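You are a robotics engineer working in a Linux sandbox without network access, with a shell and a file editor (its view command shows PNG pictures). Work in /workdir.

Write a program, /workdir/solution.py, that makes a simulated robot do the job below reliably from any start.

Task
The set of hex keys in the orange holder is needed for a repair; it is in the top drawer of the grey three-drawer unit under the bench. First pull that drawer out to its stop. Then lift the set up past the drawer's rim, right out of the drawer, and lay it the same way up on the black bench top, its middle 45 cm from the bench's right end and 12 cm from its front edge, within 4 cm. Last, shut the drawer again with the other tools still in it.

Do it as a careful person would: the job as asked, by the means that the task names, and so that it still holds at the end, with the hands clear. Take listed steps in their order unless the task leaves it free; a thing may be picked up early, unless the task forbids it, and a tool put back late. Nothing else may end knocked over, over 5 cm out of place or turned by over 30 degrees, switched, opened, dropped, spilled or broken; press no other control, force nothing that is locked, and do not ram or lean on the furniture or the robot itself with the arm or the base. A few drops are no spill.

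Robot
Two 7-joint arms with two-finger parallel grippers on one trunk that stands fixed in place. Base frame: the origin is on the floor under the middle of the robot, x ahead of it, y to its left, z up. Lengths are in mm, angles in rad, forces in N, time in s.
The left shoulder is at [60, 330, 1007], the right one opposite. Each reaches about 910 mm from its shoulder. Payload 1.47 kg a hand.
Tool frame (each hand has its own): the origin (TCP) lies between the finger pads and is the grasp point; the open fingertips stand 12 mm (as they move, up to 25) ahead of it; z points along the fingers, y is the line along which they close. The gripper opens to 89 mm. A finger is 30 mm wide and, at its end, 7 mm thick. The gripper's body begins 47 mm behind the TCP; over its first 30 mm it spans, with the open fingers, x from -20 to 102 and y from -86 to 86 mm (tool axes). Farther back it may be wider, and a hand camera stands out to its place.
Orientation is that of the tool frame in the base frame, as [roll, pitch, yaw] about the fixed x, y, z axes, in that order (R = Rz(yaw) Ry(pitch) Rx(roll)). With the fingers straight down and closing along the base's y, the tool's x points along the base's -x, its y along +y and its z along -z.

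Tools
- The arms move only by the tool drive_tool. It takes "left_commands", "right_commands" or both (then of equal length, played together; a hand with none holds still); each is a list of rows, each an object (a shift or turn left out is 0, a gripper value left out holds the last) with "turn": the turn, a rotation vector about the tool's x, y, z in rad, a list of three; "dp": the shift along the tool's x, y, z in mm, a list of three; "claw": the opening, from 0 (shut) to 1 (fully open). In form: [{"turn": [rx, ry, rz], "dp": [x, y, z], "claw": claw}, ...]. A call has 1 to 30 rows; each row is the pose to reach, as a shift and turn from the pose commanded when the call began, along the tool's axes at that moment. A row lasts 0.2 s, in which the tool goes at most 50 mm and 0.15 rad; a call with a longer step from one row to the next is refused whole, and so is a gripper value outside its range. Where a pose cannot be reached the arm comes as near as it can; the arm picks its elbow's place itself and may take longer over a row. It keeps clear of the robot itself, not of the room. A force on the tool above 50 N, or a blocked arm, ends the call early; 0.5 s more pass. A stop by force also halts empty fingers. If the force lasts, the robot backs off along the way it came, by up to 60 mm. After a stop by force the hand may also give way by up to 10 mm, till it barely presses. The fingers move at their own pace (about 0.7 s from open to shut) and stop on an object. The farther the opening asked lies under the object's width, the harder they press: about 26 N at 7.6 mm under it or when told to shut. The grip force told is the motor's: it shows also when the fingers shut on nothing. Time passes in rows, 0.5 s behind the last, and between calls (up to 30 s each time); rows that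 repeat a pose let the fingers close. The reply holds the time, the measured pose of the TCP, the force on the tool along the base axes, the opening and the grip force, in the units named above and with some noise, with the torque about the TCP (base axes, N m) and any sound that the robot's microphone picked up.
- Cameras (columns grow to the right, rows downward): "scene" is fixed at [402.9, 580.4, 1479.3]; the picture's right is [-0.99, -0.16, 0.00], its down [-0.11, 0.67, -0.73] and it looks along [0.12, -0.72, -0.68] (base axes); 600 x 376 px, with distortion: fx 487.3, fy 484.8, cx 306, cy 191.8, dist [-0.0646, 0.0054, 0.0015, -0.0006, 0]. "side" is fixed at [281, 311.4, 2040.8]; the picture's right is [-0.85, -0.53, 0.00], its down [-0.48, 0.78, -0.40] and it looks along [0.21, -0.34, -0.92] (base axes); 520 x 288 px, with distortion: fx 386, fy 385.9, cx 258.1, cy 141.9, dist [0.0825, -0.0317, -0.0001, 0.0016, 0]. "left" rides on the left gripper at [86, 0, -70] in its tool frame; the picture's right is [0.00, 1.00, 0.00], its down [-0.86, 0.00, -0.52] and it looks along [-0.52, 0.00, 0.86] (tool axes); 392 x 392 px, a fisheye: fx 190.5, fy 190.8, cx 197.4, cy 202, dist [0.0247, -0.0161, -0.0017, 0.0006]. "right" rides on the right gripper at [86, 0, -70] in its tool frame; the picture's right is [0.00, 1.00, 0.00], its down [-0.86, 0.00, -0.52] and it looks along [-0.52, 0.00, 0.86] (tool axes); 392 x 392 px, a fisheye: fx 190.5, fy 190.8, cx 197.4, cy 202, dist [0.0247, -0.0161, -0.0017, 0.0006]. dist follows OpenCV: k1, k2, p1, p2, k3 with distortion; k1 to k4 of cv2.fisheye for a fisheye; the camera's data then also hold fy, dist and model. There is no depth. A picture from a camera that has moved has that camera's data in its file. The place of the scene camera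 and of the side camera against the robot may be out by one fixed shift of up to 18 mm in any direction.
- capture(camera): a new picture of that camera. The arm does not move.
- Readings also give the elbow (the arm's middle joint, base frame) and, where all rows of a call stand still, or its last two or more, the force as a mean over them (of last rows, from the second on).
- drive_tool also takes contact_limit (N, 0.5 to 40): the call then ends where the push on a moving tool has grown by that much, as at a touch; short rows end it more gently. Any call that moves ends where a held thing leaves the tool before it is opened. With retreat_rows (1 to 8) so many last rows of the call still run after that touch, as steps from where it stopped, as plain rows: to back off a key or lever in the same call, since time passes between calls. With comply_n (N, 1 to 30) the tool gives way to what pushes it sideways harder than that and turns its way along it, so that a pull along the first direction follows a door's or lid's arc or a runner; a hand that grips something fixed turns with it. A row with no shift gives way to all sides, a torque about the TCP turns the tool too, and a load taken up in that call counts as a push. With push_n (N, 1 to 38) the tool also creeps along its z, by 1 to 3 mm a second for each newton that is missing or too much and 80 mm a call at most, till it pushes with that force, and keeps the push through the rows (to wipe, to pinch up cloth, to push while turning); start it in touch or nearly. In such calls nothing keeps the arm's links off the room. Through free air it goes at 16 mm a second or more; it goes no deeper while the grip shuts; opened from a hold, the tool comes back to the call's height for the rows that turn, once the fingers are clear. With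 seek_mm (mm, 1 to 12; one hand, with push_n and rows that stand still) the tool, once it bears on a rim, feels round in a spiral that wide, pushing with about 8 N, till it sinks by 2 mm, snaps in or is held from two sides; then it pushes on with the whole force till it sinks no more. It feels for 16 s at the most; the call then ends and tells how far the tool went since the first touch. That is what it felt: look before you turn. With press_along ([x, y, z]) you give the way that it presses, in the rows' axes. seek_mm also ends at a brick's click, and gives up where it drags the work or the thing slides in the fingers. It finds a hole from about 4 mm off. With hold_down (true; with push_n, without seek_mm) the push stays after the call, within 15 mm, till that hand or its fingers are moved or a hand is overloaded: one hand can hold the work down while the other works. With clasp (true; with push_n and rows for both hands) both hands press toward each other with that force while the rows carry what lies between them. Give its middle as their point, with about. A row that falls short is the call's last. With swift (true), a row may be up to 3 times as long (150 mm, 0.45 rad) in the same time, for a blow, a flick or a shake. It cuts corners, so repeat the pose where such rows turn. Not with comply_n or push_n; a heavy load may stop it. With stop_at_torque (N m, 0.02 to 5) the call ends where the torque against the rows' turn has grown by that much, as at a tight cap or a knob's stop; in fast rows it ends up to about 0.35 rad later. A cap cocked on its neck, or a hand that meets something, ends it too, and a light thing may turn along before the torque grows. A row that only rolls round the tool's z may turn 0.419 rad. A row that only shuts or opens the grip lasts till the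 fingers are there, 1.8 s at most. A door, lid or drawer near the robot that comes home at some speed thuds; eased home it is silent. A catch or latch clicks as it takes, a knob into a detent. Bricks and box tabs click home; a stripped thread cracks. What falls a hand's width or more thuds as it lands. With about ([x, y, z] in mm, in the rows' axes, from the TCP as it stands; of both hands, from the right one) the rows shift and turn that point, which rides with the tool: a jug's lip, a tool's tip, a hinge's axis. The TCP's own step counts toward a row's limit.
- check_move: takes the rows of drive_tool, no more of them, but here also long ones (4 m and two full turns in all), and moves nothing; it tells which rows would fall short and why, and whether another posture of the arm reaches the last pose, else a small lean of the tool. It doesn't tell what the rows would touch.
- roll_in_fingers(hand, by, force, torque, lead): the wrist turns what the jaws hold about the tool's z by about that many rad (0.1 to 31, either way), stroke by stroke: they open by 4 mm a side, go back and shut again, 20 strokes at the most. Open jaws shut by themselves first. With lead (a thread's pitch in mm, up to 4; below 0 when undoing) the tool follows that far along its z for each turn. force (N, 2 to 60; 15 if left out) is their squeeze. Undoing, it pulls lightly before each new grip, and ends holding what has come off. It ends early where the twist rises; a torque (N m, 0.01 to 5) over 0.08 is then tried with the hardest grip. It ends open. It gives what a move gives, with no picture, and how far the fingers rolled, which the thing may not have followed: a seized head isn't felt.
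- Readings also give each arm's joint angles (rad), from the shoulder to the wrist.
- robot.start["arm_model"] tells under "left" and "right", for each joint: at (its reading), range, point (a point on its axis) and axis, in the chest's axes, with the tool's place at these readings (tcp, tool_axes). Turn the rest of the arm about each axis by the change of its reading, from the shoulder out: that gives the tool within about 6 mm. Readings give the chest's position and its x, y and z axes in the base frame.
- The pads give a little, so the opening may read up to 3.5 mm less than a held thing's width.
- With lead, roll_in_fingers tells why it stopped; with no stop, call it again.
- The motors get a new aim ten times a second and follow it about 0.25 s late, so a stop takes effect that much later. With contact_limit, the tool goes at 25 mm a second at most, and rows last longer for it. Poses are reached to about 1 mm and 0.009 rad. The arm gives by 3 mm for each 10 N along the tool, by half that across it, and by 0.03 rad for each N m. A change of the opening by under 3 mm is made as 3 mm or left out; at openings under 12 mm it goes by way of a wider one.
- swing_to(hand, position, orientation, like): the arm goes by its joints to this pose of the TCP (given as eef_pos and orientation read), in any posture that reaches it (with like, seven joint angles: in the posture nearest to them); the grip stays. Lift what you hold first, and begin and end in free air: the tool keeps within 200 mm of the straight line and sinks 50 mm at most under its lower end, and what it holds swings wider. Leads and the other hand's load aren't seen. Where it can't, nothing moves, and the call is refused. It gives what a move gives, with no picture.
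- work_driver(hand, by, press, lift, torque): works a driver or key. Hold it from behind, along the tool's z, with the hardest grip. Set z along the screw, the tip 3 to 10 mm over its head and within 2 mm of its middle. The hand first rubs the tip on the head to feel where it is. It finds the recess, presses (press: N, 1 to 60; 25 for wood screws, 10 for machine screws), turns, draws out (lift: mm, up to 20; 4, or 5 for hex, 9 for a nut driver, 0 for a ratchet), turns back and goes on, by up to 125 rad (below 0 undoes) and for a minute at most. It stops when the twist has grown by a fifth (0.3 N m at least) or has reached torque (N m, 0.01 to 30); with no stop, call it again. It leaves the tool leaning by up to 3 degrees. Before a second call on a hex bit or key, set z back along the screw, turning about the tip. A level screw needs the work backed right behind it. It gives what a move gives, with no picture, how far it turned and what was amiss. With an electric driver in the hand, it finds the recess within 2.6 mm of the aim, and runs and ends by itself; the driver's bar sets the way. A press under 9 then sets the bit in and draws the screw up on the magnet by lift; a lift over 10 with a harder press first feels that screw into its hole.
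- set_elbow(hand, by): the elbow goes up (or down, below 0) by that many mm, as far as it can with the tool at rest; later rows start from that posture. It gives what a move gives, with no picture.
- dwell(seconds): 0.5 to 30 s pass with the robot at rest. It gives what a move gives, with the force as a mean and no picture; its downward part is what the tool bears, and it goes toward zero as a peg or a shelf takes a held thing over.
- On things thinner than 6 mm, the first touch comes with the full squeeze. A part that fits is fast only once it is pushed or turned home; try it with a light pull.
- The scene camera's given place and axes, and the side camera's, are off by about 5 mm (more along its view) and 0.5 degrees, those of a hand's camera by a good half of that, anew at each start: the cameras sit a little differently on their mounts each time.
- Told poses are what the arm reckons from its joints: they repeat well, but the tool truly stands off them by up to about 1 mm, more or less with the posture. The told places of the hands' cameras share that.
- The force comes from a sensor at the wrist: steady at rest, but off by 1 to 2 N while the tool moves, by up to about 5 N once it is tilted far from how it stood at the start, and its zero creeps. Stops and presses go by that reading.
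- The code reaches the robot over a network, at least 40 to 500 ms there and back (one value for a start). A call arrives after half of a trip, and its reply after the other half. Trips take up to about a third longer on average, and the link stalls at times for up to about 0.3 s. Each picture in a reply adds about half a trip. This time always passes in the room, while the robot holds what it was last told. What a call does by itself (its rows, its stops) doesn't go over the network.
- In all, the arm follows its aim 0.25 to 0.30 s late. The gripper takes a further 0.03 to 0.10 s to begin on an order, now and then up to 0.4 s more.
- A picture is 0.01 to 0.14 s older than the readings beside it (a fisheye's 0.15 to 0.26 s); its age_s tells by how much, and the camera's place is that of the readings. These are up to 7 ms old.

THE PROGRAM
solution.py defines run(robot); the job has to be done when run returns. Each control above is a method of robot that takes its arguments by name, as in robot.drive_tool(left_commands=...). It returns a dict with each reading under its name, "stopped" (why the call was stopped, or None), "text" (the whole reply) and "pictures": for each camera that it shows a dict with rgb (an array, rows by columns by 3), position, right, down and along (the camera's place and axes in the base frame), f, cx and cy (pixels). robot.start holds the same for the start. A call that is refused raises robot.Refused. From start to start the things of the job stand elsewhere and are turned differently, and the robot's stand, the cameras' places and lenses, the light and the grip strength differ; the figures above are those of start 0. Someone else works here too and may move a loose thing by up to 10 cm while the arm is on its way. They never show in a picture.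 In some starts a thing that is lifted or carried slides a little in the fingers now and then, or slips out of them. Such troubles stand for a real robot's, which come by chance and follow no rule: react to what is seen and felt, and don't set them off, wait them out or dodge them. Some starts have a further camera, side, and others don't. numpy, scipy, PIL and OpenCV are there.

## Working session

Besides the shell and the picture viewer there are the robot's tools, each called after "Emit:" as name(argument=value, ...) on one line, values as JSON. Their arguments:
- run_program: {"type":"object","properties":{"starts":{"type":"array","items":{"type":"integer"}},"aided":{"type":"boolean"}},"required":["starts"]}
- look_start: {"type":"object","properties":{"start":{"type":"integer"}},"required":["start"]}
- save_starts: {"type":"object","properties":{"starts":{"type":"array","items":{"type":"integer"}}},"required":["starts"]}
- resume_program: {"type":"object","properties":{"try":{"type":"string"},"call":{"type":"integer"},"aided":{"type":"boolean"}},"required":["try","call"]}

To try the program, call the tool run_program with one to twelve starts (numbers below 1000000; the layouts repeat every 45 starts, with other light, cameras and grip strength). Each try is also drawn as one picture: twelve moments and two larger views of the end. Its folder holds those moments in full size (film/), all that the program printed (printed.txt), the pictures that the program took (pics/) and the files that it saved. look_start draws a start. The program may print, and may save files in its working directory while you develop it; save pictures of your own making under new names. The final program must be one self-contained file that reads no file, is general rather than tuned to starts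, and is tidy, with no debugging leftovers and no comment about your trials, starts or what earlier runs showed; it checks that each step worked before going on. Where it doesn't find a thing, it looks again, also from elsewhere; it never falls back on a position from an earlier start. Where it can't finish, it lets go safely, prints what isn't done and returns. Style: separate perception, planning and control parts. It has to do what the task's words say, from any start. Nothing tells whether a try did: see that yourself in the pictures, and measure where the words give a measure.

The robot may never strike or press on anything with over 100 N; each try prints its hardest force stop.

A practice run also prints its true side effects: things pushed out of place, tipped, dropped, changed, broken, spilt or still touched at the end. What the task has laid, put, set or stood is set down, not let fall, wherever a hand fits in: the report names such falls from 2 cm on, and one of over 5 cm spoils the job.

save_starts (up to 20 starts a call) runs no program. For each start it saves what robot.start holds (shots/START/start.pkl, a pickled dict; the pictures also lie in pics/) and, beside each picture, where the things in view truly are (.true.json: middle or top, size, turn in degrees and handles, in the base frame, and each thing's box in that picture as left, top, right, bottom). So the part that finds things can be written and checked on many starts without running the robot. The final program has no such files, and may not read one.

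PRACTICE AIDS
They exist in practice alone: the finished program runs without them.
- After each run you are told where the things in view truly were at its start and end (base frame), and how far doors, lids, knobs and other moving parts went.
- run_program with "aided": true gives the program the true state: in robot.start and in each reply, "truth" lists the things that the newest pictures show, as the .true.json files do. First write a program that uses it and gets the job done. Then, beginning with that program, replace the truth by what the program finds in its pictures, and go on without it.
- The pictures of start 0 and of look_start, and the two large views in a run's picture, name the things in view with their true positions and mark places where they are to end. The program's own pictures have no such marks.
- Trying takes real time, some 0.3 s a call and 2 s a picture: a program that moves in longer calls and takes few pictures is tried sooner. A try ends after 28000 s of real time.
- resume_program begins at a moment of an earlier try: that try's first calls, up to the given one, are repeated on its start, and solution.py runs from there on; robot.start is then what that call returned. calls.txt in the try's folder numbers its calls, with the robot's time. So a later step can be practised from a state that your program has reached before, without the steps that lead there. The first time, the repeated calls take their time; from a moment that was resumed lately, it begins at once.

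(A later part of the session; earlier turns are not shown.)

```bash
cd /workdir && cat parts/a_head.py parts/e_control.py parts/f_job.py
```

```text
"""Fetch the hex key set from the top drawer, lay it on the bench and shut the drawer.

Parts: geometry, perception (pictures -> places), planning (places -> postures and paths),
control (paths -> robot calls) and the job itself. Lengths are in mm, in the base frame.
"""
import contextlib
import itertools
from dataclasses import dataclass, replace

import cv2
import numpy as np
from scipy import ndimage, optimize
from scipy.spatial.transform import Rotation

GOAL_FROM_END = 450.0
GOAL_FROM_FRONT = 120.0
SIDES = ("left", "right")
UP = np.array([0.0, 0.0, 1.0])


class Failure(Exception):
    """A step did not work."""


# ----------------------------------------------------------------------------------------------
# Geometry
# ----------------------------------------------------------------------------------------------

def unit(v):
    v = np.asarray(v, float)
    return v / np.linalg.norm(v, axis=-1, keepdims=True)


def heading(angle):
    """The level unit vector at this angle from the base's x."""
    return np.array([np.cos(angle), np.sin(angle), 0.0])


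def fold(angle):
    """The angle between two lines: within a quarter turn either way."""
    return (angle + np.pi / 2) % np.pi - np.pi / 2


def turn(axis, angle):
    return Rotation.from_rotvec(np.asarray(axis, float) * angle).as_matrix()


def tool_axes(z, x):
    """The tool's orientation with its fingers along z and its camera on the side of x."""
    z = unit(z)
    x = unit(x - z * (x @ z))
    return np.column_stack([x, np.cross(z, x), z])


def leaning(towards, tilt):
    """The direction that points down, raised by tilt (degrees) towards a level direction."""
    return np.sin(np.radians(tilt)) * towards - np.cos(np.radians(tilt)) * UP


def turn_between(a, b):
    """The rotation vectors (base axes) that take orientations a to orientations b."""
    m = b @ np.swapaxes(a, -1, -2)
    return Rotation.from_matrix(m.reshape(-1, 3, 3)).as_rotvec().reshape(m.shape[:-1])


def local_to_base(origin, yaw, points):
    return np.asarray(points, float) @ turn(UP, yaw).T + origin


def base_to_local(origin, yaw, points):
    return (np.asarray(points, float) - origin) @ turn(UP, yaw)



# ----------------------------------------------------------------------------------------------
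# Control: the robot's calls
# ----------------------------------------------------------------------------------------------

ROW_TIME, ROWS_PER_CALL = 0.2, 30


def row_to(base, place, axes):
    """The row that takes the tool from the base pose to this one."""
    return {"dp": ((place - base[0]) @ base[1]).tolist(),
            "turn": Rotation.from_matrix(base[1].T @ axes).as_rotvec().tolist()}


class Hand:
    """One arm with its gripper and camera."""

    def __init__(self, rig, side):
        self.rig, self.side, self.arm = rig, side, Arm(rig.robot.start, side)
        self.parked = False

    def _read(self, name):
        return np.array(self.rig.reply[f"{self.side}_{name}"], float)

    @property
    def pose(self):
        axes = Rotation.from_euler("xyz", self._read("orientation")).as_matrix()
        return self._read("eef_pos"), axes

    @property
    def posture(self):
        return self._read("joint angles")

    @property
    def opening(self):
        return float(self._read("opening"))

    @property
    def is_gripping(self):
        return self._read("gripper_force") > 5

    @property
    def holds_set(self):
        return self.is_gripping and self.opening > SET_SIZE.min() - 5

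    def holds(self, thickness):
        return self.is_gripping and abs(self.opening - thickness + 1) < 4.5

    def _drive(self, rows, **options):
        return self.rig.call("drive_tool", **{f"{self.side}_commands": rows}, **options)

    def set_opening(self, width):
        if abs(width - self.opening) > 3:
            self._drive([{"claw": min(width / FULL_OPENING, 1.0)}])

    def grip(self, thickness):
        """Shut the fingers in steps, to meet the thing softly. True if it is this thick."""
        widths = [thickness + more for more in (14, 9, 4, 0)] + [0.0]
        self._drive([{"claw": width / FULL_OPENING} for width in widths])
        return self.holds(thickness)

    def move(self, *poses, speed=120.0, touch=None):
        """Go straight through the poses. True if it got there, False if something stopped it.

        touch: the growth of force (N) that is to stop it.
        """
        (places,), (axes,) = straight_poses([[self.pose, *poses]], speed * ROW_TIME, 0.1)
        way, options = list(zip(places, axes)), {"contact_limit": touch} if touch else {}
        for i in range(0, len(way) - 1, ROWS_PER_CALL):
            rows = [row_to(way[i], *pose) for pose in way[i + 1:i + 1 + ROWS_PER_CALL]]
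            if self._drive(rows, **options):
                return False
        return True

    def shift(self, offset, **options):
        place, axes = self.pose
        return self.move((place + offset, axes), **options)

    def reach_into(self, pose, touch):
        """Feel forward to a pose. True if it got there, or within the last 8 mm before it."""
        start = self.pose[0]
        if self.move(pose, touch=touch):
            return True
        close = np.linalg.norm(self.pose[0] - pose[0]) < 8
        self.shift(3 * unit(start - pose[0]))
        return close

    def lower_onto(self, pose):
        """Feel down towards the pose, and a little past it. True if it came to bear."""
        place, axes = pose
        return not (self.move((place + 14 * UP, axes), touch=4)
                    and self.move((place - 20 * UP, axes), speed=8, touch=4))

    def wipe_to(self, place, push):
        """Keep a downward push (N) while the tool goes level to over this place, 230 mm at most."""
        start, axes = self.pose
        offset = (place - start) * [1, 1, 0]
        if np.linalg.norm(offset) > 8:
            shares = np.clip(np.linspace(-0.3, 1, ROWS_PER_CALL), 0, 1)
            self._drive([row_to((start, axes), start + share * offset, axes) for share in shares],
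                        push_n=push, press_along=(-UP @ axes).tolist())

    def can_reach(self, poses):
        """The robot's own word on straight moves through the poses."""
        (places,), (axes,) = straight_poses([[self.pose, *poses]], 120.0, 0.6)
        rows = [row_to(self.pose, *pose) for pose in zip(places[1:], axes[1:])]
        verdict = self.rig.robot.check_move(**{f"{self.side}_commands": rows})
        return "fall short" not in verdict["text"]

    def swing(self, posture):
        """Go straight by the joints, in hops short enough to keep to that line. True if it did."""
        for hop in between(self.posture, posture, 0.8)[1:]:
            place, axes = self.arm.pose(hop)
            orientation = Rotation.from_matrix(axes).as_euler("xyz")
            if self.rig.call("swing_to", hand=self.side, position=place.tolist(),
                             orientation=orientation.tolist(), like=hop.tolist()):
                return False
        return True

    def view(self):
        self.rig.call("dwell", seconds=0.5)
        return self.view_of(self.rig.robot.capture(camera=self.side)["pictures"][self.side])

    def view_of(self, picture):
        return View(picture, self.arm.balls(self.posture, tool_balls(self.opening)))


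class Rig:
    """Both arms. One works at a time, while the other is parked."""

    def __init__(self, robot):
        self.robot, self.reply = robot, robot.start
        self.rng = np.random.default_rng(0)
        self.hands = [Hand(self, side) for side in SIDES]
        self.parking = {}
        self.bumps = 0

    def call(self, name, **arguments):
        """Make a call and keep its readings. True if it was stopped early."""
        self.reply = getattr(self.robot, name)(**arguments)
        return self.reply["stopped"] is not None

    def other(self, hand):
        return self.hands[1 - self.hands.index(hand)]

    def space(self, hand, room, opening, other_posture=None):
        other = self.other(hand)
        posture = other.posture if other_posture is None else other_posture
        balls = other.arm.balls(posture, coarse_tool_balls(FULL_OPENING))
        return Space(hand.arm, room, balls, opening)

    def parking_posture(self, hand, room):
        if hand not in self.parking:
            space = self.space(hand, room, FULL_OPENING)
            strokes = find_strokes(space, hand.posture, parking_options(hand.side), self.rng)
            self.parking[hand] = strokes[0].posture if strokes else hand.posture
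        return self.parking[hand]

    def travel(self, hand, room, posture):
        """Take a clear way to the posture. False if there is none, or if it proved barred."""
        if self.bumps > 1:
            raise Failure("something unseen is in the arms' way")
        path = find_path(self.space(hand, room, hand.opening), hand.posture, posture, self.rng)
        if path is None:
            return False
        hand.parked = False
        try:
            arrived = all(hand.swing(waypoint) for waypoint in path[1:])
        except self.robot.Refused:
            return False
        self.bumps += not arrived
        return arrived

    def park(self, hand, room):
        if not hand.parked:
            if not any(self.travel(hand, room, self.parking_posture(hand, room)) for _ in range(4)):
                raise Failure(f"the {hand.side} arm has no clear way out")
            hand.parked = True

    def choices(self, options, room, seeds=12, chance=0.0):
        """(hand, stroke) for the options that an arm can carry out, the best first.

        chance: how much random cost to add, so that a second attempt differs from the first.
        """
        options = [replace(o, cost=o.cost + chance * self.rng.random()) for o in options]
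        choices, opening = [], max((option.opening for option in options), default=0.0)
        for hand in self.hands:
            space = self.space(hand, room, opening, self.parking_posture(self.other(hand), room))
            for stroke in find_strokes(space, hand.posture, options, self.rng, seeds=seeds):
                choices.append((hand, replace(stroke, cost=stroke.cost + 1.5 * hand.parked)))
        return sorted(choices, key=lambda choice: choice[1].cost)

    def begin(self, choices, room, stroke_room=None):
        """Bring a hand to the first pose of the best choice that works: (hand, option) or None."""
        for hand, stroke in choices[:6]:
            option = stroke.option
            self.park(self.other(hand), room)
            hand.set_opening(min(hand.opening, option.opening))
            if not self.travel(hand, room, stroke.posture):
                continue
            hand.set_opening(option.opening)
            if len(option.poses) == 1 or self.can_do(hand, option, stroke_room or room):
                return hand, option
        return None

    def can_do(self, hand, option, room):
        space = self.space(hand, room, option.opening)
        return stays_clear(space, hand.posture, option.poses) and hand.can_reach(option.poses)

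    def views(self, room, looks):
        """A view for each (eyes, target) that a hand can reach, taken when it is asked for."""
        for eyes, target in looks:
            begun = self.begin(self.choices(look_options(room, eyes, target), room), room)
            if begun:
                yield begun[0].view()


# ----------------------------------------------------------------------------------------------
# The job
# ----------------------------------------------------------------------------------------------

WELL_PLACED, PLACED = 26.0, 36.0
SHUT_WITHIN, OPEN_WITHIN = 12.0, 25.0


class Job:
    """The job's steps, and what is known of the bench, the drawer and the set."""

    def __init__(self, robot):
        self.rig = Rig(robot)
        self.bench = self.drawer = self.keys = None
        self.as_found, self.handled, self.doubts = None, False, 0

    @property
    def room(self):
        return room_boxes(self.bench, self.drawer, self.keys) if self.bench else UNKNOWN_ROOM

    # The furniture

    def survey(self):
        """Find the bench and the top drawer's handle."""
        pictures = self.rig.robot.start["pictures"]
        at_start = [hand.view_of(pictures[hand.side]) for hand in self.rig.hands]
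        scans = (list(self.rig.views(UNKNOWN_ROOM, looks)) for looks in room_looks())
        for views in itertools.chain([at_start], scans):
            spotted = spot_drawer_unit(views) if views else None
            self.bench = spotted and self.survey_bench(spotted)
            if self.bench:
                self.drawer = replace(spotted, yaw=self.bench.yaw)
                handle = self.sight_handle()
                if handle is not None:
                    self.drawer.handle = handle
                    return
                self.park()
        raise Failure("the drawer unit under the bench was not found")

    def survey_bench(self, drawer):
        """The bench, if there is one with its front edge over this drawer."""
        guess = bench_over(drawer)
        views = list(self.rig.views(UNKNOWN_ROOM + bench_boxes(guess), bench_looks(guess)))
        bench = measure_bench(views, guess) if len(views) > 1 else None
        return bench if bench and -30 < bench.inward_of_edge(drawer.handle) < 80 else None

    def sight_handle(self):
        """Where the handle is now, as soon as two views agree on it; None if none do."""
        earlier = []
        for view in self.rig.views(self.room, handle_looks(self.drawer)):
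            for other in earlier:
                handle = find_handle([other, view], self.drawer)
                if handle is not None:
                    return handle
            earlier.append(view)
        return None

    # The drawer

    def look_at_drawer(self):
        """Measure anew where the drawer stands."""
        handle = self.sight_handle()
        if handle is not None:
            out = (self.drawer.handle - handle) @ self.drawer.inward
            self.drawer = Drawer(handle + out * self.drawer.inward, self.drawer.yaw, out)

    def go_to_drawer(self, outs, chance):
        """Bring a hand to a hold from which it can slide the drawer to the first it can of outs."""
        for out in outs:
            inner = room_boxes(self.bench, replace(self.drawer, out=min(out, self.drawer.out)))
            options = slide_options(self.bench, self.drawer, out)
            begun = self.rig.begin(self.rig.choices(options, inner, 24, chance), self.room, inner)
            if begun:
                return *begun, out
        raise Failure("no arm can slide the drawer on from where it stands")

    def slide_held_drawer(self, hand, out, force):
        """Slide the drawer to out; to one of its ends, ease it on to the stop. True at a stop."""
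        drawer, start, taken_at = self.drawer, self.drawer.out, hand.pose[0]
        legs = [(out, 25)]
        if not 0 < out < TRAVEL:
            way = 1 if out > 0 else -1
            legs = [(goal, speed) for goal, speed in ((out - 40 * way, 25), (out + 25 * way, 10))
                    if (goal - start) * way > 0]
        for goal, speed in legs:
            free = hand.shift((drawer.out - goal) * drawer.inward, speed=speed, touch=force)
            drawer.out = start + (taken_at - hand.pose[0]) @ drawer.inward
            if not free:
                return True
        return False

    def slide_drawer(self, end, stages, tolerance):
        """Slide the drawer to its stop at one end, taking a new hold at the stages if need be."""
        setbacks = 0
        while setbacks < 4:
            now = self.drawer.out
            ahead = [out for out in stages if (out - now) * np.sign(end - now) > 25]
            hand, hold, out = self.go_to_drawer([end, *ahead], chance=setbacks)
            held = hand.reach_into(hold.poses[1], touch=6) and hand.grip(hold.thickness)
            stopped = held and self.slide_held_drawer(hand, out, min(16 + 4 * setbacks, 28))
            held = held and hand.holds(hold.thickness)
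            hand.set_opening(hold.opening)
            hand.shift(hold.poses[3][0] - hold.poses[2][0])
            if held and stopped and abs(self.drawer.out - end) < tolerance + 5:
                return
            if not held or stopped or out == end:
                setbacks += 1
                self.look_at_drawer()
        raise Failure("the drawer does not get to its stop")

    def open_drawer(self):
        self.slide_drawer(TRAVEL + 5, (340, 200, 180, 165), OPEN_WITHIN)

    def shut_drawer(self):
        for _ in range(2):
            self.slide_drawer(-5, (180, 200, 340), SHUT_WITHIN)
            self.look_at_drawer()
            if self.drawer.out < SHUT_WITHIN:
                return
        raise Failure("the drawer does not stay shut")

    # The set

    @property
    def seems_propped(self):
        """Where a set that was moved keeps giving doubts, it is by turns taken not to lie flat."""
        return self.handled and self.doubts % 4 >= 2

    def note_set(self, view):
        self.keys = find_set(view, self.bench, self.drawer, self.seems_propped)
        if self.keys and not self.handled:
            self.as_found = self.keys
        if self.keys and not self.drawer.tools and not self.bench.bears(self.keys):
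            self.drawer.tools = find_other_tools(view, self.drawer, self.keys)

    def locate_set(self, bench_first, first_looks=()):
        looks = [*first_looks, *set_looks(self.bench, self.drawer, bench_first)]
        for _ in range(2):
            for view in self.rig.views(self.room, looks):
                self.note_set(view)
                if self.keys:
                    return
            self.doubts += 2
        raise Failure("the set is to be seen neither in the drawer nor on the bench")

    def see_set(self, hand):
        """Note where this hand's camera sees the set now. True if that is where it was."""
        before = self.keys
        self.note_set(hand.view())
        return before is not None and before.is_near(self.keys, 14, 12)

    def set_is_placed(self, within):
        return (not self.keys.rolls_from(self.as_found)
                and np.linalg.norm(self.keys.foot - self.bench.goal) < within)

    def onward(self, keys, chance=0.0):
        """Ways to deliver a set that lies like this or, if it has tumbled, to right it."""
        if keys.rolls_from(self.as_found):
            options = righting_options(self.bench, self.drawer, keys, self.as_found)
        else:
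            options = delivery_options(self.bench, self.drawer, keys)
        return self.rig.choices(options, self.room, chance=chance)

    def regrips(self, chance):
        """Ways to lay the set down where it was found, turned so that an arm can take it on."""
        sites = []
        for rest in restings(self.drawer, self.as_found.foot, self.keys.roll):
            if not rest.is_near(self.keys, 15, 15) and (onward := self.onward(rest)):
                sites += [(rest.foot, rest.yaw + k * np.pi, 2 * onward[0][1].cost) for k in (0, 1)]
        options = carry_options(self.bench, self.drawer, self.keys, sites)
        return self.rig.choices(options, self.room, chance=chance)

    def moves_for_set(self, chance):
        """Lists of choices, by preference: onward, to a better lie, on to open floor."""
        yield self.onward(self.keys, chance)
        if not self.bench.bears(self.keys):
            yield self.regrips(chance)
            nudges = nudge_options(self.bench, self.drawer, self.keys)
            yield self.rig.choices(nudges, self.room, chance=chance)

    def nudge_set(self, hand, nudge):
        """Rest the fingertips on the set and draw it along."""
        planned_for = self.keys
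        if not self.see_set(hand):
            return
        _, (on, axes), *way, _ = nudge.poses
        on = on + self.keys.foot - planned_for.foot
        if hand.lower_onto((on, axes)) and abs(hand.pose[0][2] - on[2]) < 12:
            for place, _ in way:
                hand.wipe_to(place, push=6)
            hand.shift(HOVER * UP)
        else:
            hand.move((on + 15 * UP, axes), nudge.poses[0])
        self.see_set(hand)

    def take_set(self, hand, carry):
        """Look from above, lower the hand round the set, look again and grip.

        Gives the carry as fitted to what was seen, or None with the hand back above the set.
        """
        if not self.see_set(hand):
            return None
        carry = carry.laid_out(self.bench, self.keys)
        if carry.room_to_take(room_boxes(self.bench, self.drawer)) < 0:
            return None
        hand.move(carry.poses[0])
        if (hand.reach_into(carry.poses[1], touch=5) and self.see_set(hand)
                and (hand.grip(carry.thickness) or self.seems_propped and hand.holds_set)):
            return carry
        hand.set_opening(carry.opening)
        hand.move(carry.poses[0])
        return None

    def bring_set(self, hand, carry):
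        """Carry the set to its site and set it down; take it back if the way proves barred."""
        self.keys, self.handled, self.doubts = None, True, 0
        over, taken, *way, rest, aside, _ = carry.poses
        passed = list(itertools.takewhile(lambda pose: hand.move(pose), way))
        if len(passed) < len(way) and hand.holds_set:
            rest = aside = taken
            hand.move(*passed[::-1], over, touch=10)
        if hand.holds_set:
            hand.lower_onto(rest)
        hand.set_opening(carry.last_opening)
        if carry.tip:
            hand.shift(aside[0] - rest[0], speed=15, touch=6)
        hand.shift(HOVER * UP)
        hand.set_opening(carry.opening)
        self.see_set(hand)

    def advance_set(self, chance):
        """Make the best move there is for the set. The hand that did, or None if there is none."""
        if self.keys.rolls_from(self.as_found) >= 1:
            self.locate_set(self.bench.bears(self.keys), [side_look(self.drawer, self.keys)])
        for choices in self.moves_for_set(chance):
            if begun := self.rig.begin(choices, self.room):
                hand, move = begun
                if not isinstance(move, Carry):
                    self.nudge_set(hand, move)
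                elif carry := self.take_set(hand, move):
                    self.bring_set(hand, carry)
                else:
                    self.doubts += 1
                    self.see_set(hand)
                return hand
        return None

    def move_set(self):
        """Look for the set and move it, until it is seen lying at the goal as it was found."""
        self.locate_set(bench_first=False)
        idle = 0
        for attempt in range(30):
            if self.set_is_placed(PLACED if idle else WELL_PLACED) or idle > 2:
                break
            hand = self.advance_set(chance=max(attempt - 1, 0) / 2)
            idle = 0 if hand else idle + 1
            if hand and not self.keys:
                self.locate_set(bench_first=self.bench.inward_of_edge(hand.pose[0]) > 0)
        if not self.set_is_placed(PLACED):
            raise Failure("no arm gets the set to its place")

    # The end

    def park(self):
        for hand in sorted(self.rig.hands, key=lambda hand: not hand.parked):
            self.rig.park(hand, self.room)

    def let_go(self):
        """Set down what is carried, open the fingers, and get the arms clear where they can."""
        for hand in self.rig.hands:
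            with contextlib.suppress(Failure, self.rig.robot.Refused):
                if hand.holds_set:
                    hand.shift(-400 * UP, touch=4)
                if hand.is_gripping:
                    hand.set_opening(hand.opening + 20)
                    hand.shift(-45 * hand.pose[1][:, 2], touch=8)
                self.rig.park(hand, self.room)


def run(robot):
    job = Job(robot)
    steps = (("finding the bench and the drawer", job.survey),
             ("pulling the drawer out", job.open_drawer),
             ("laying the set on the bench", job.move_set),
             ("shutting the drawer", job.shut_drawer),
             ("making sure of how the set lies", job.move_set),
             ("getting the hands clear", job.park))
    for index, (_, step) in enumerate(steps):
        try:
            step()
        except (Failure, robot.Refused) as reason:
            job.let_go()
            print(f"Stopped: {reason}. Not done: {', '.join(name for name, _ in steps[index:])}.")
            return
    print("Done: the set lies on the bench and the drawer is shut.")
```

```bash
cd /workdir && cat parts/d_task.py
```

```text
# ----------------------------------------------------------------------------------------------
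# Planning: the tool paths of the job's steps
# ----------------------------------------------------------------------------------------------

CARRY_HEIGHT = 36.0
HOVER = 70.0
TIPPING_ANGLE = np.radians(54.0)

# Balls that cover the set, from the ground under its middle.
SET_BALLS = np.array([(x, 0, SET_SIZE[2] / 2, SET_SIZE[1] / 2 + 2) for x in range(-42, 43, 21)])

# Until the bench is measured, the arms keep out of everything ahead that is lower than this box.
UNKNOWN_ROOM = [(np.zeros(3), 0.0, (200, -1500, 0), (1500, 1500, BENCH_HEIGHT + 120))]


def bench_boxes(bench):
    """Boxes round the bench's top, its rail, its leg and the things that stand at its back."""
    parts = (((0, -5, -BENCH_SLAB), (800, 2400, 0)), ((30, -5, -112), (800, 2400, -BENCH_SLAB)),
             ((30, -5, -BENCH_HEIGHT), (115, 100, -BENCH_SLAB)),
             ((190, -5, 0), (800, 2400, 100)), ((370, -5, 0), (800, 2400, 290)))
    return [(bench.corner, bench.yaw, *box) for box in parts]


def unit_boxes(drawer):
    """Boxes round the unit's body and its lower drawers."""
    (front, right, low), (back, left, top) = PANEL
    radius, half = BAR_WIDTH / 2, BAR_LENGTH / 2
    parts = (((front, right - 5, UNIT_FOOT), (550, left + 5, low)),
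             ((back, right - 5, low), (550, left + 5, top + 30)),
             ((-radius, -half, UNIT_FOOT), (front, half, BAR_LEVELS[1] + radius)))
    return [(drawer.handle, drawer.yaw, *box) for box in parts]


def drawer_boxes(drawer):
    """Boxes round the drawer's handle, its front, and its tray's floor and walls."""
    (front, right, low), (back, left, rim) = TRAY
    radius, half = BAR_WIDTH / 2, BAR_LENGTH / 2
    parts = (((-radius, -half, -radius), (front, half, radius)),
             PANEL,
             ((front, right, low), (back, left, TRAY_FLOOR)),
             ((front, right, low), (front + TRAY_WALL + 2, left, rim)),
             ((front, right, low), (back, right + TRAY_WALL, rim)),
             ((front, left - TRAY_WALL, low), (back, left, rim)))
    return [(drawer.origin, drawer.yaw, *box) for box in parts]


def room_boxes(bench, drawer, keys=None):
    boxes = bench_boxes(bench) + unit_boxes(drawer) + drawer_boxes(drawer)
    if keys and bench.bears(keys):
        boxes.append((keys.middle, keys.yaw, -keys.size / 2, keys.size / 2))
    return boxes


def tool_clearance(boxes, balls, poses):
    """The least gap between the tool and the boxes on the straight ways through the poses."""
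    return Boxes(boxes).clearance(posed(balls, *straight_poses([poses])), balls[:, 3]).min()


def crowding(drawer, balls, pose):
    """A cost for how near the balls, at this tool pose, come to the other tools in the drawer."""
    if not drawer.tools:
        return 0.0
    radii = np.full(len(drawer.tools), 9.0)
    return max(6 - ball_gap(posed(balls, *pose), balls[:, 3], np.array(drawer.tools), radii), 0) / 3


def free_lane(drawer):
    """How far left of the drawer's middle the widest strip between its walls and tools runs."""
    wall = TRAY[1][1] - TRAY_WALL
    taken = np.sort([-wall, wall, *((tool - drawer.origin) @ drawer.left for tool in drawer.tools)])
    widest = np.argmax(np.diff(taken))
    return np.clip(taken[widest:widest + 2].mean(), -100, 100)


def parking_options(side):
    """Poses with the hand high up beside its shoulder."""
    place = np.array([260.0, 560.0 if side == "left" else -560.0, 1120.0])
    return [Option([(place, tool_axes(-UP, heading(roll)))], FULL_OPENING)
            for roll in np.arange(8) * np.pi / 4]


def look_options(room, eyes, target):
    """Poses that aim the hand's camera at the target from one of the eyes, the first by choice."""
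    camera = tool_axes(CAMERA_VIEW, np.array([-1.0, 0.0, 0.0]))
    balls, options = tool_balls(FULL_OPENING), []
    for (rank, eye), roll in itertools.product(enumerate(eyes), np.arange(8) * np.pi / 4):
        view = unit(target - eye)
        axes = turn(view, roll) @ tool_axes(view, np.cross(view, heading(1.0))) @ camera.T
        pose = eye - axes @ CAMERA_PLACE, axes
        if tool_clearance(room, balls, [pose]) > 35:
            options.append(Option([pose], FULL_OPENING, float(rank)))
    return options


def room_looks():
    """Pairs of (eyes, target) that scan the floor round the robot from high up."""
    for bearing in np.radians([0, 35, -35]):
        target = 700 * heading(bearing) + 450 * UP
        yield [([reach * heading(bearing + aside) + 1170 * UP for reach in (400, 330, 470)], target)
               for aside in (0.35, -0.35)]


def bench_looks(bench):
    """(eyes, target) for the bench top's corner and for its front edge before the goal."""
    for inward, aside in ((30, 130), (-60, 420)):
        eyes = [bench.at(inward - back, aside + more, 340)
                for back, more in ((0, 0), (0, 120), (100, 0), (100, 150))]
        yield eyes, bench.at(20, 0.6 * aside, 0)


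def handle_looks(drawer):
    """(eyes, target) for the handle from ever other sides."""
    for rise, aside in ((52, 0), (20, 0), (70, 70), (35, -70), (85, 0), (35, 70)):
        eyes = [drawer.at(0, aside + more, 0) - distance * leaning(drawer.inward, 90 - rise)
                for distance, more in ((200, 0), (200, 60), (200, -60), (260, 0))]
        yield eyes, drawer.origin


def set_looks(bench, drawer, bench_first):
    """(eyes, target) for the places where the set can lie, from ever other sides."""
    for aside, depth in ((0, 210), (110, 330), (-110, 160)):
        eyes = [bench.at(inward, GOAL_FROM_END + aside, 240) for inward in (40, -30, -100)]
        looks = [(eyes, bench.goal)]
        if drawer.out > TRAVEL / 2:
            eyes = [drawer.at(x, y + aside, 270) for x, y in ((230, 0), (230, 90), (230, -90))]
            looks.append((eyes, drawer.at(depth, 0, TRAY_FLOOR)))
        yield from looks if bench_first else looks[::-1]


def side_look(drawer, keys):
    """(eyes, target) for either long side of the set."""
    eyes = [keys.middle - distance * leaning(heading(keys.yaw + np.radians(aside)), 40)
            for distance in (170, 220) for aside in (90, -90, 65, -65, 115, -115)]
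    return [eye for eye in eyes if drawer.shows(eye, keys.corners).mean() > 0.7], keys.middle


def drawer_holds(drawer):
    """Where to pinch the drawer's handle, front or side walls: (TCP, axes, thickness, cost)."""
    (front, _, _), (back, _, top) = PANEL
    _, (_, side, rim) = TRAY
    for roll in (1, -1):
        for tilt, aside in itertools.product((35, 45, 55, 65), (-30, 0, 30)):
            axes = tool_axes(leaning(drawer.inward, tilt), roll * drawer.left)
            yield (drawer.at(0, aside, 0) - 6 * axes[:, 2], axes, BAR_WIDTH,
                   abs(tilt - 55) / 25 + abs(aside) / 100)
        for aside in (-130, -65, 0, 65, 130):
            yield (drawer.at((front + back) / 2, aside, top + 10),
                   tool_axes(-UP, roll * drawer.left), back - front, 0.5 + abs(aside) / 400)
        for depth, sign in itertools.product((110, 200), (1, -1)):
            yield (drawer.at(depth, sign * (side - TRAY_WALL / 2), rim + 9),
                   tool_axes(-UP, roll * drawer.inward), TRAY_WALL, 1.2)


def slide_options(bench, drawer, out):
    """Ways to slide the drawer until it is this far out: before the hold, at it, moved, let go."""
    shift, options = (drawer.out - out) * drawer.inward, []
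    for place, axes, thickness, cost in drawer_holds(drawer):
        opening, back = thickness + 22, -45 * axes[:, 2]
        poses = [(p, axes) for p in (place + back, place, place + shift, place + shift + back)]
        balls = tool_balls(opening)
        if (tool_clearance(bench_boxes(bench), balls, poses) > 20
                and tool_clearance(unit_boxes(drawer), balls, poses) > 8):
            options.append(Option(poses, opening, cost, thickness))
    return options


def hidden_share(drawer, keys, poses):
    """The most that the drawer's walls hide of the set from the camera at these tool poses."""
    return max(1 - drawer.shows(place + axes @ CAMERA_PLACE, keys.corners).mean()
               for place, axes in poses)


@dataclass
class Carry(Option):
    """A way to move the set to a site.

    The tool points down, tilted (degrees) towards the heading lean, which is along the set, and
    grips that far along from its middle. On the way it turns about the vertical by swivel. With a
    tip of 1 or -1 it stands the set on its right or left edge, to settle on its next face. Up to
    the bench it goes along a lane, which is that far from the bench's right end.
    """
    tilt: float = 0.0
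    along: float = 0.0
    lean: float = 0.0
    swivel: float = 0.0
    tip: int = 0
    lane: float = GOAL_FROM_END
    site: np.ndarray = None

    @property
    def last_opening(self):
        return self.thickness + 7 if self.tip else self.opening

    def grasp(self, foot, lean, tip=0):
        """The tool's pose with its fingers beside a set that stands there, or is tipped there."""
        forward = heading(lean)
        axes = tool_axes(leaning(forward, self.tilt), leaning(forward, self.tilt + 90))
        sine, cosine = np.sin(np.radians(self.tilt)), np.cos(np.radians(self.tilt))
        spare = 17 if self.thickness > SET_SIZE[1] + 1 else 13 if self.tip else 6
        height = spare + fingertip_reach(self.thickness) * cosine + 15 * sine
        place = (self.along - 13 * sine) * forward + height * UP
        edge = tip * self.thickness / 2 * np.cross(forward, UP)
        tipping = turn(forward, tip * TIPPING_ANGLE)
        return foot + edge + tipping @ (place - edge), tipping @ axes

    def laid_out(self, bench, keys):
        """With key poses: over the set, at it, three on the way, over the site, at it, two off."""
        foot, site, end = keys.foot, self.site, self.lean + self.swivel
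        if site[2] - foot[2] > 100:
            way = [foot + 130 * UP, bench.at(-235, self.lane - 10, -30),
                   bench.at(-110, self.lane, CARRY_HEIGHT)]
        else:
            way = [foot + share * (site - foot) + 50 * UP for share in (0, 0.6, 1)]
        lean = self.lean + fold(keys.yaw - self.lean)
        poses = [self.grasp(place, lean + share * (end - lean))
                 for place, share in zip([foot + HOVER * UP, foot, *way], (0, 0, 0, 0.3, 0.8))]
        aside = 30 * self.tip * np.cross(heading(end), UP)
        poses += [self.grasp(site + offset, end, self.tip)
                  for offset in (CARRY_HEIGHT * UP, 0, aside, aside + HOVER * UP)]
        return replace(self, poses=poses)

    def load(self):
        """Balls that cover the held set, in tool axes."""
        place, axes = self.grasp(np.zeros(3), 0.0)
        return np.c_[(SET_BALLS[:, :3] - place) @ axes, SET_BALLS[:, 3]]

    def room_to_take(self, room):
        return min(tool_clearance(room, tool_balls(self.opening), self.poses[:2]),
                   tool_clearance(room, tool_balls(self.thickness), self.poses[1:3]))

    def can_bring(self, room, loaded, emptied):
        return (tool_clearance(room, emptied, self.poses[6:]) > (-3 if self.tip else 2)
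                and tool_clearance(room, loaded, self.poses[2:6]) > 8)


def grips(bench, drawer, keys, tips):
    """The ways to take the set, as carries without a way. tips: about the set's own long axis."""
    room, width = room_boxes(bench, drawer), keys.size[1]
    for tip, way, tilt, along in itertools.product(tips, (1, -1), (0, 20, 35, 45, 55),
                                                   (0, -22, 22)):
        grip = Carry([], width + 18, 0.0, width, tilt, along, keys.yaw + np.arccos(way),
                     tip=way * tip, site=keys.foot).laid_out(bench, keys)
        gap, hidden = grip.room_to_take(room), hidden_share(drawer, keys, grip.poses[:2])
        if gap >= 2 and hidden <= 0.3 and not (tip and tilt > 35):
            yield replace(grip, cost=tilt / 50 + abs(along) / 20 + max(6 - gap, 0) / 4 + 4 * hidden
                          + crowding(drawer, tool_balls(grip.opening), grip.poses[1]))


def carry_options(bench, drawer, keys, sites, tips=(0,)):
    """Ways to take the set and lay it at one of the sites: (place, the tool's heading, cost)."""
    room, options = room_boxes(bench, drawer), []
    lane = (drawer.origin - bench.corner) @ drawer.left + free_lane(drawer)
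    for grip in grips(bench, drawer, keys, tips):
        loaded = np.vstack([tool_balls(grip.thickness), grip.load()])
        emptied = tool_balls(grip.last_opening)
        for (site, goal, cost), turns in itertools.product(sites, (-1, 0)):
            swivel = (goal - grip.lean) % (2 * np.pi) + turns * 2 * np.pi
            if abs(swivel) >= 4.0:
                continue
            option = replace(grip, site=site, swivel=swivel, lane=lane).laid_out(bench, keys)
            if option.can_bring(room, loaded, emptied):
                option.cost += cost + abs(swivel) / 4
                option.cost += sum(crowding(drawer, loaded, pose) for pose in option.poses[6:8])
                options.append(option)
    return options


def delivery_options(bench, drawer, keys):
    """Ways to lay the set at the goal or, to spare a long reach, a little short of it."""
    short = bench.goal - 12 * unit(bench.goal * [1, 1, 0])
    sites = [(place, bench.yaw + angle, cost) for place, cost in ((bench.goal, 0.0), (short, 1.5))
             for angle in np.radians(np.arange(-75, 76, 25))]
    return carry_options(bench, drawer, keys, sites)


def righting_options(bench, drawer, keys, model):
    """Ways to lay a propped set flat, or to roll a flat one a quarter turn towards the model."""
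    tips = [tip for tip in (1, -1) if keys.rolls_from(model, tip) < keys.rolls_from(model)] or [0]
    places = [drawer.at(x, y, TRAY_FLOOR) for x in (160, 250) for y in (-80, 80)]
    sites = [(place, drawer.yaw + angle, 0.0) for angle in np.radians(np.arange(0, 360, 30))
             for place in ([bench.goal] if bench.bears(keys) else places)]
    options = carry_options(bench, drawer, keys, sites, tips)
    return sorted(options, key=lambda option: option.cost)[:300]


def clear_of_walls(drawer, place):
    """The point of the drawer's floor nearest to this one where the hand has room all round."""
    x, y, _ = base_to_local(drawer.origin, drawer.yaw, place)
    return drawer.at(np.clip(x, 160, 300), np.clip(y, -70, 70), TRAY_FLOOR)


def drag_way(drawer, keys):
    """The bend and the end of the set's way to open floor; from the back, along the free lane."""
    end = clear_of_walls(drawer, keys.foot)
    depth = max((keys.foot - end) @ drawer.inward, 0)
    if depth > 25:
        end = end + (free_lane(drawer) - (end - drawer.origin) @ drawer.left) * drawer.left
    return end + depth * drawer.inward, end


def nudge_holds(drawer, keys):
    """(axes, opening, way back, cost): upright across the set, or reaching in under the bench."""
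    for angle in np.radians([90, -90, 65, -65, 115, -115]):
        yield tool_axes(-UP, heading(keys.yaw + angle)), 40.0, HOVER * UP, 3 * abs(np.cos(angle))
    for angle, roll in itertools.product(np.radians([0, 25, -25]), (1, -1)):
        forward = heading(drawer.yaw + angle)
        axes = tool_axes(leaning(forward, 55), roll * np.cross(UP, forward))
        yield axes, 12.0, 35 * UP - 80 * forward, 4.0


def lowest_point(balls, axes):
    """Where a tool with these axes would touch level ground, from its TCP."""
    points = posed(balls, np.zeros(3), axes) - balls[:, 3:] * UP
    return points[points[:, 2] < points[:, 2].min() + 1].mean(0)


def nudge_options(bench, drawer, keys):
    """Ways to draw the set along under the fingertips: before it, on it, bend, end, off it."""
    room, (bend, end), options = room_boxes(bench, drawer), drag_way(drawer, keys), []
    if np.linalg.norm(end - keys.foot) < 12:
        return []
    for axes, opening, back, cost in nudge_holds(drawer, keys):
        balls = tool_balls(opening)
        top = keys.size[2] * UP - lowest_point(balls, axes)
        poses = [(place + top, axes)
                 for place in (keys.foot + back, keys.foot, bend, end, end + HOVER * UP)]
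        if tool_clearance(room, balls, poses) > -3:
            hidden = hidden_share(drawer, keys, poses[:1])
            options.append(Option(poses, opening, cost + 20 * hidden))
    return options


def restings(drawer, place, roll):
    """Ways for the set to lie in the drawer about this place."""
    foot = clear_of_walls(drawer, place)
    return [KeySet(foot, drawer.yaw + angle, roll) for angle in np.radians(np.arange(0, 180, 30))]
```

Emit:
resume_program(try="026_start71", call=58, aided=true)

```text
start 71: the program ran to its end; ended at 772 s after 498 calls; force stops 0; side effects: none; picture: runs/027_start71/film.png
truly, at the start (base frame, mm): top drawer unit drawer middle [981.0, -70.0, 554.0], slid to 0.0 (shut 0.0, open 455.0); right bench end top [870.0, -200.0, 800.0], turned -90.0 degrees
truly, at the end (base frame, mm): top drawer unit drawer middle [526.0, -70.0, 554.0], slid to 455.0 (shut 0.0, open 455.0); hex key set middle [543.0, -123.0, 551.0], turned 71.0 degrees; right bench end top [870.0, -200.0, 800.0], turned -90.0 degrees; insulating tape middle [695.0, -135.0, 547.0], turned -80.0 degrees; pliers middle [766.0, -121.0, 545.0], turned -90.0 degrees; repair ticket middle [820.0, -280.0, 800.0], turned -85.0 degrees
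truly, parts that move: top drawer unit drawer slides from 0 (shut) to 455 (open) mm: 0 at the start, 0 to 455 on the way, 455 at the end; kitchen scale tare button slides from 0 (shut) to 2 (open) mm: -0 at the start, -0 to -0 on the way, -0 at the end; charge button slides from 0 (shut) to 2 (open) mm: -0 at the start, -0 to -0 on the way, -0 at the end; middle drawer unit drawer slides from 0 (shut) to 455 (open) mm: 0 at the start, 0 to 0 on the way, 0 at the end
SLOST Pok+1 Sok+0 PLOST Sok+1 Pok+0 Sok+2 Pok-1 SLOST Pok+0 Sok+0 PLOST Sok+1 PLOST Sok+0 PLOST Sok+5 Pok+1 Sok+0 PLOST Sok+1 PLOST Sok-0 Pok+0 Sok+1 Pok-0 Sok+0 Pok+0
```

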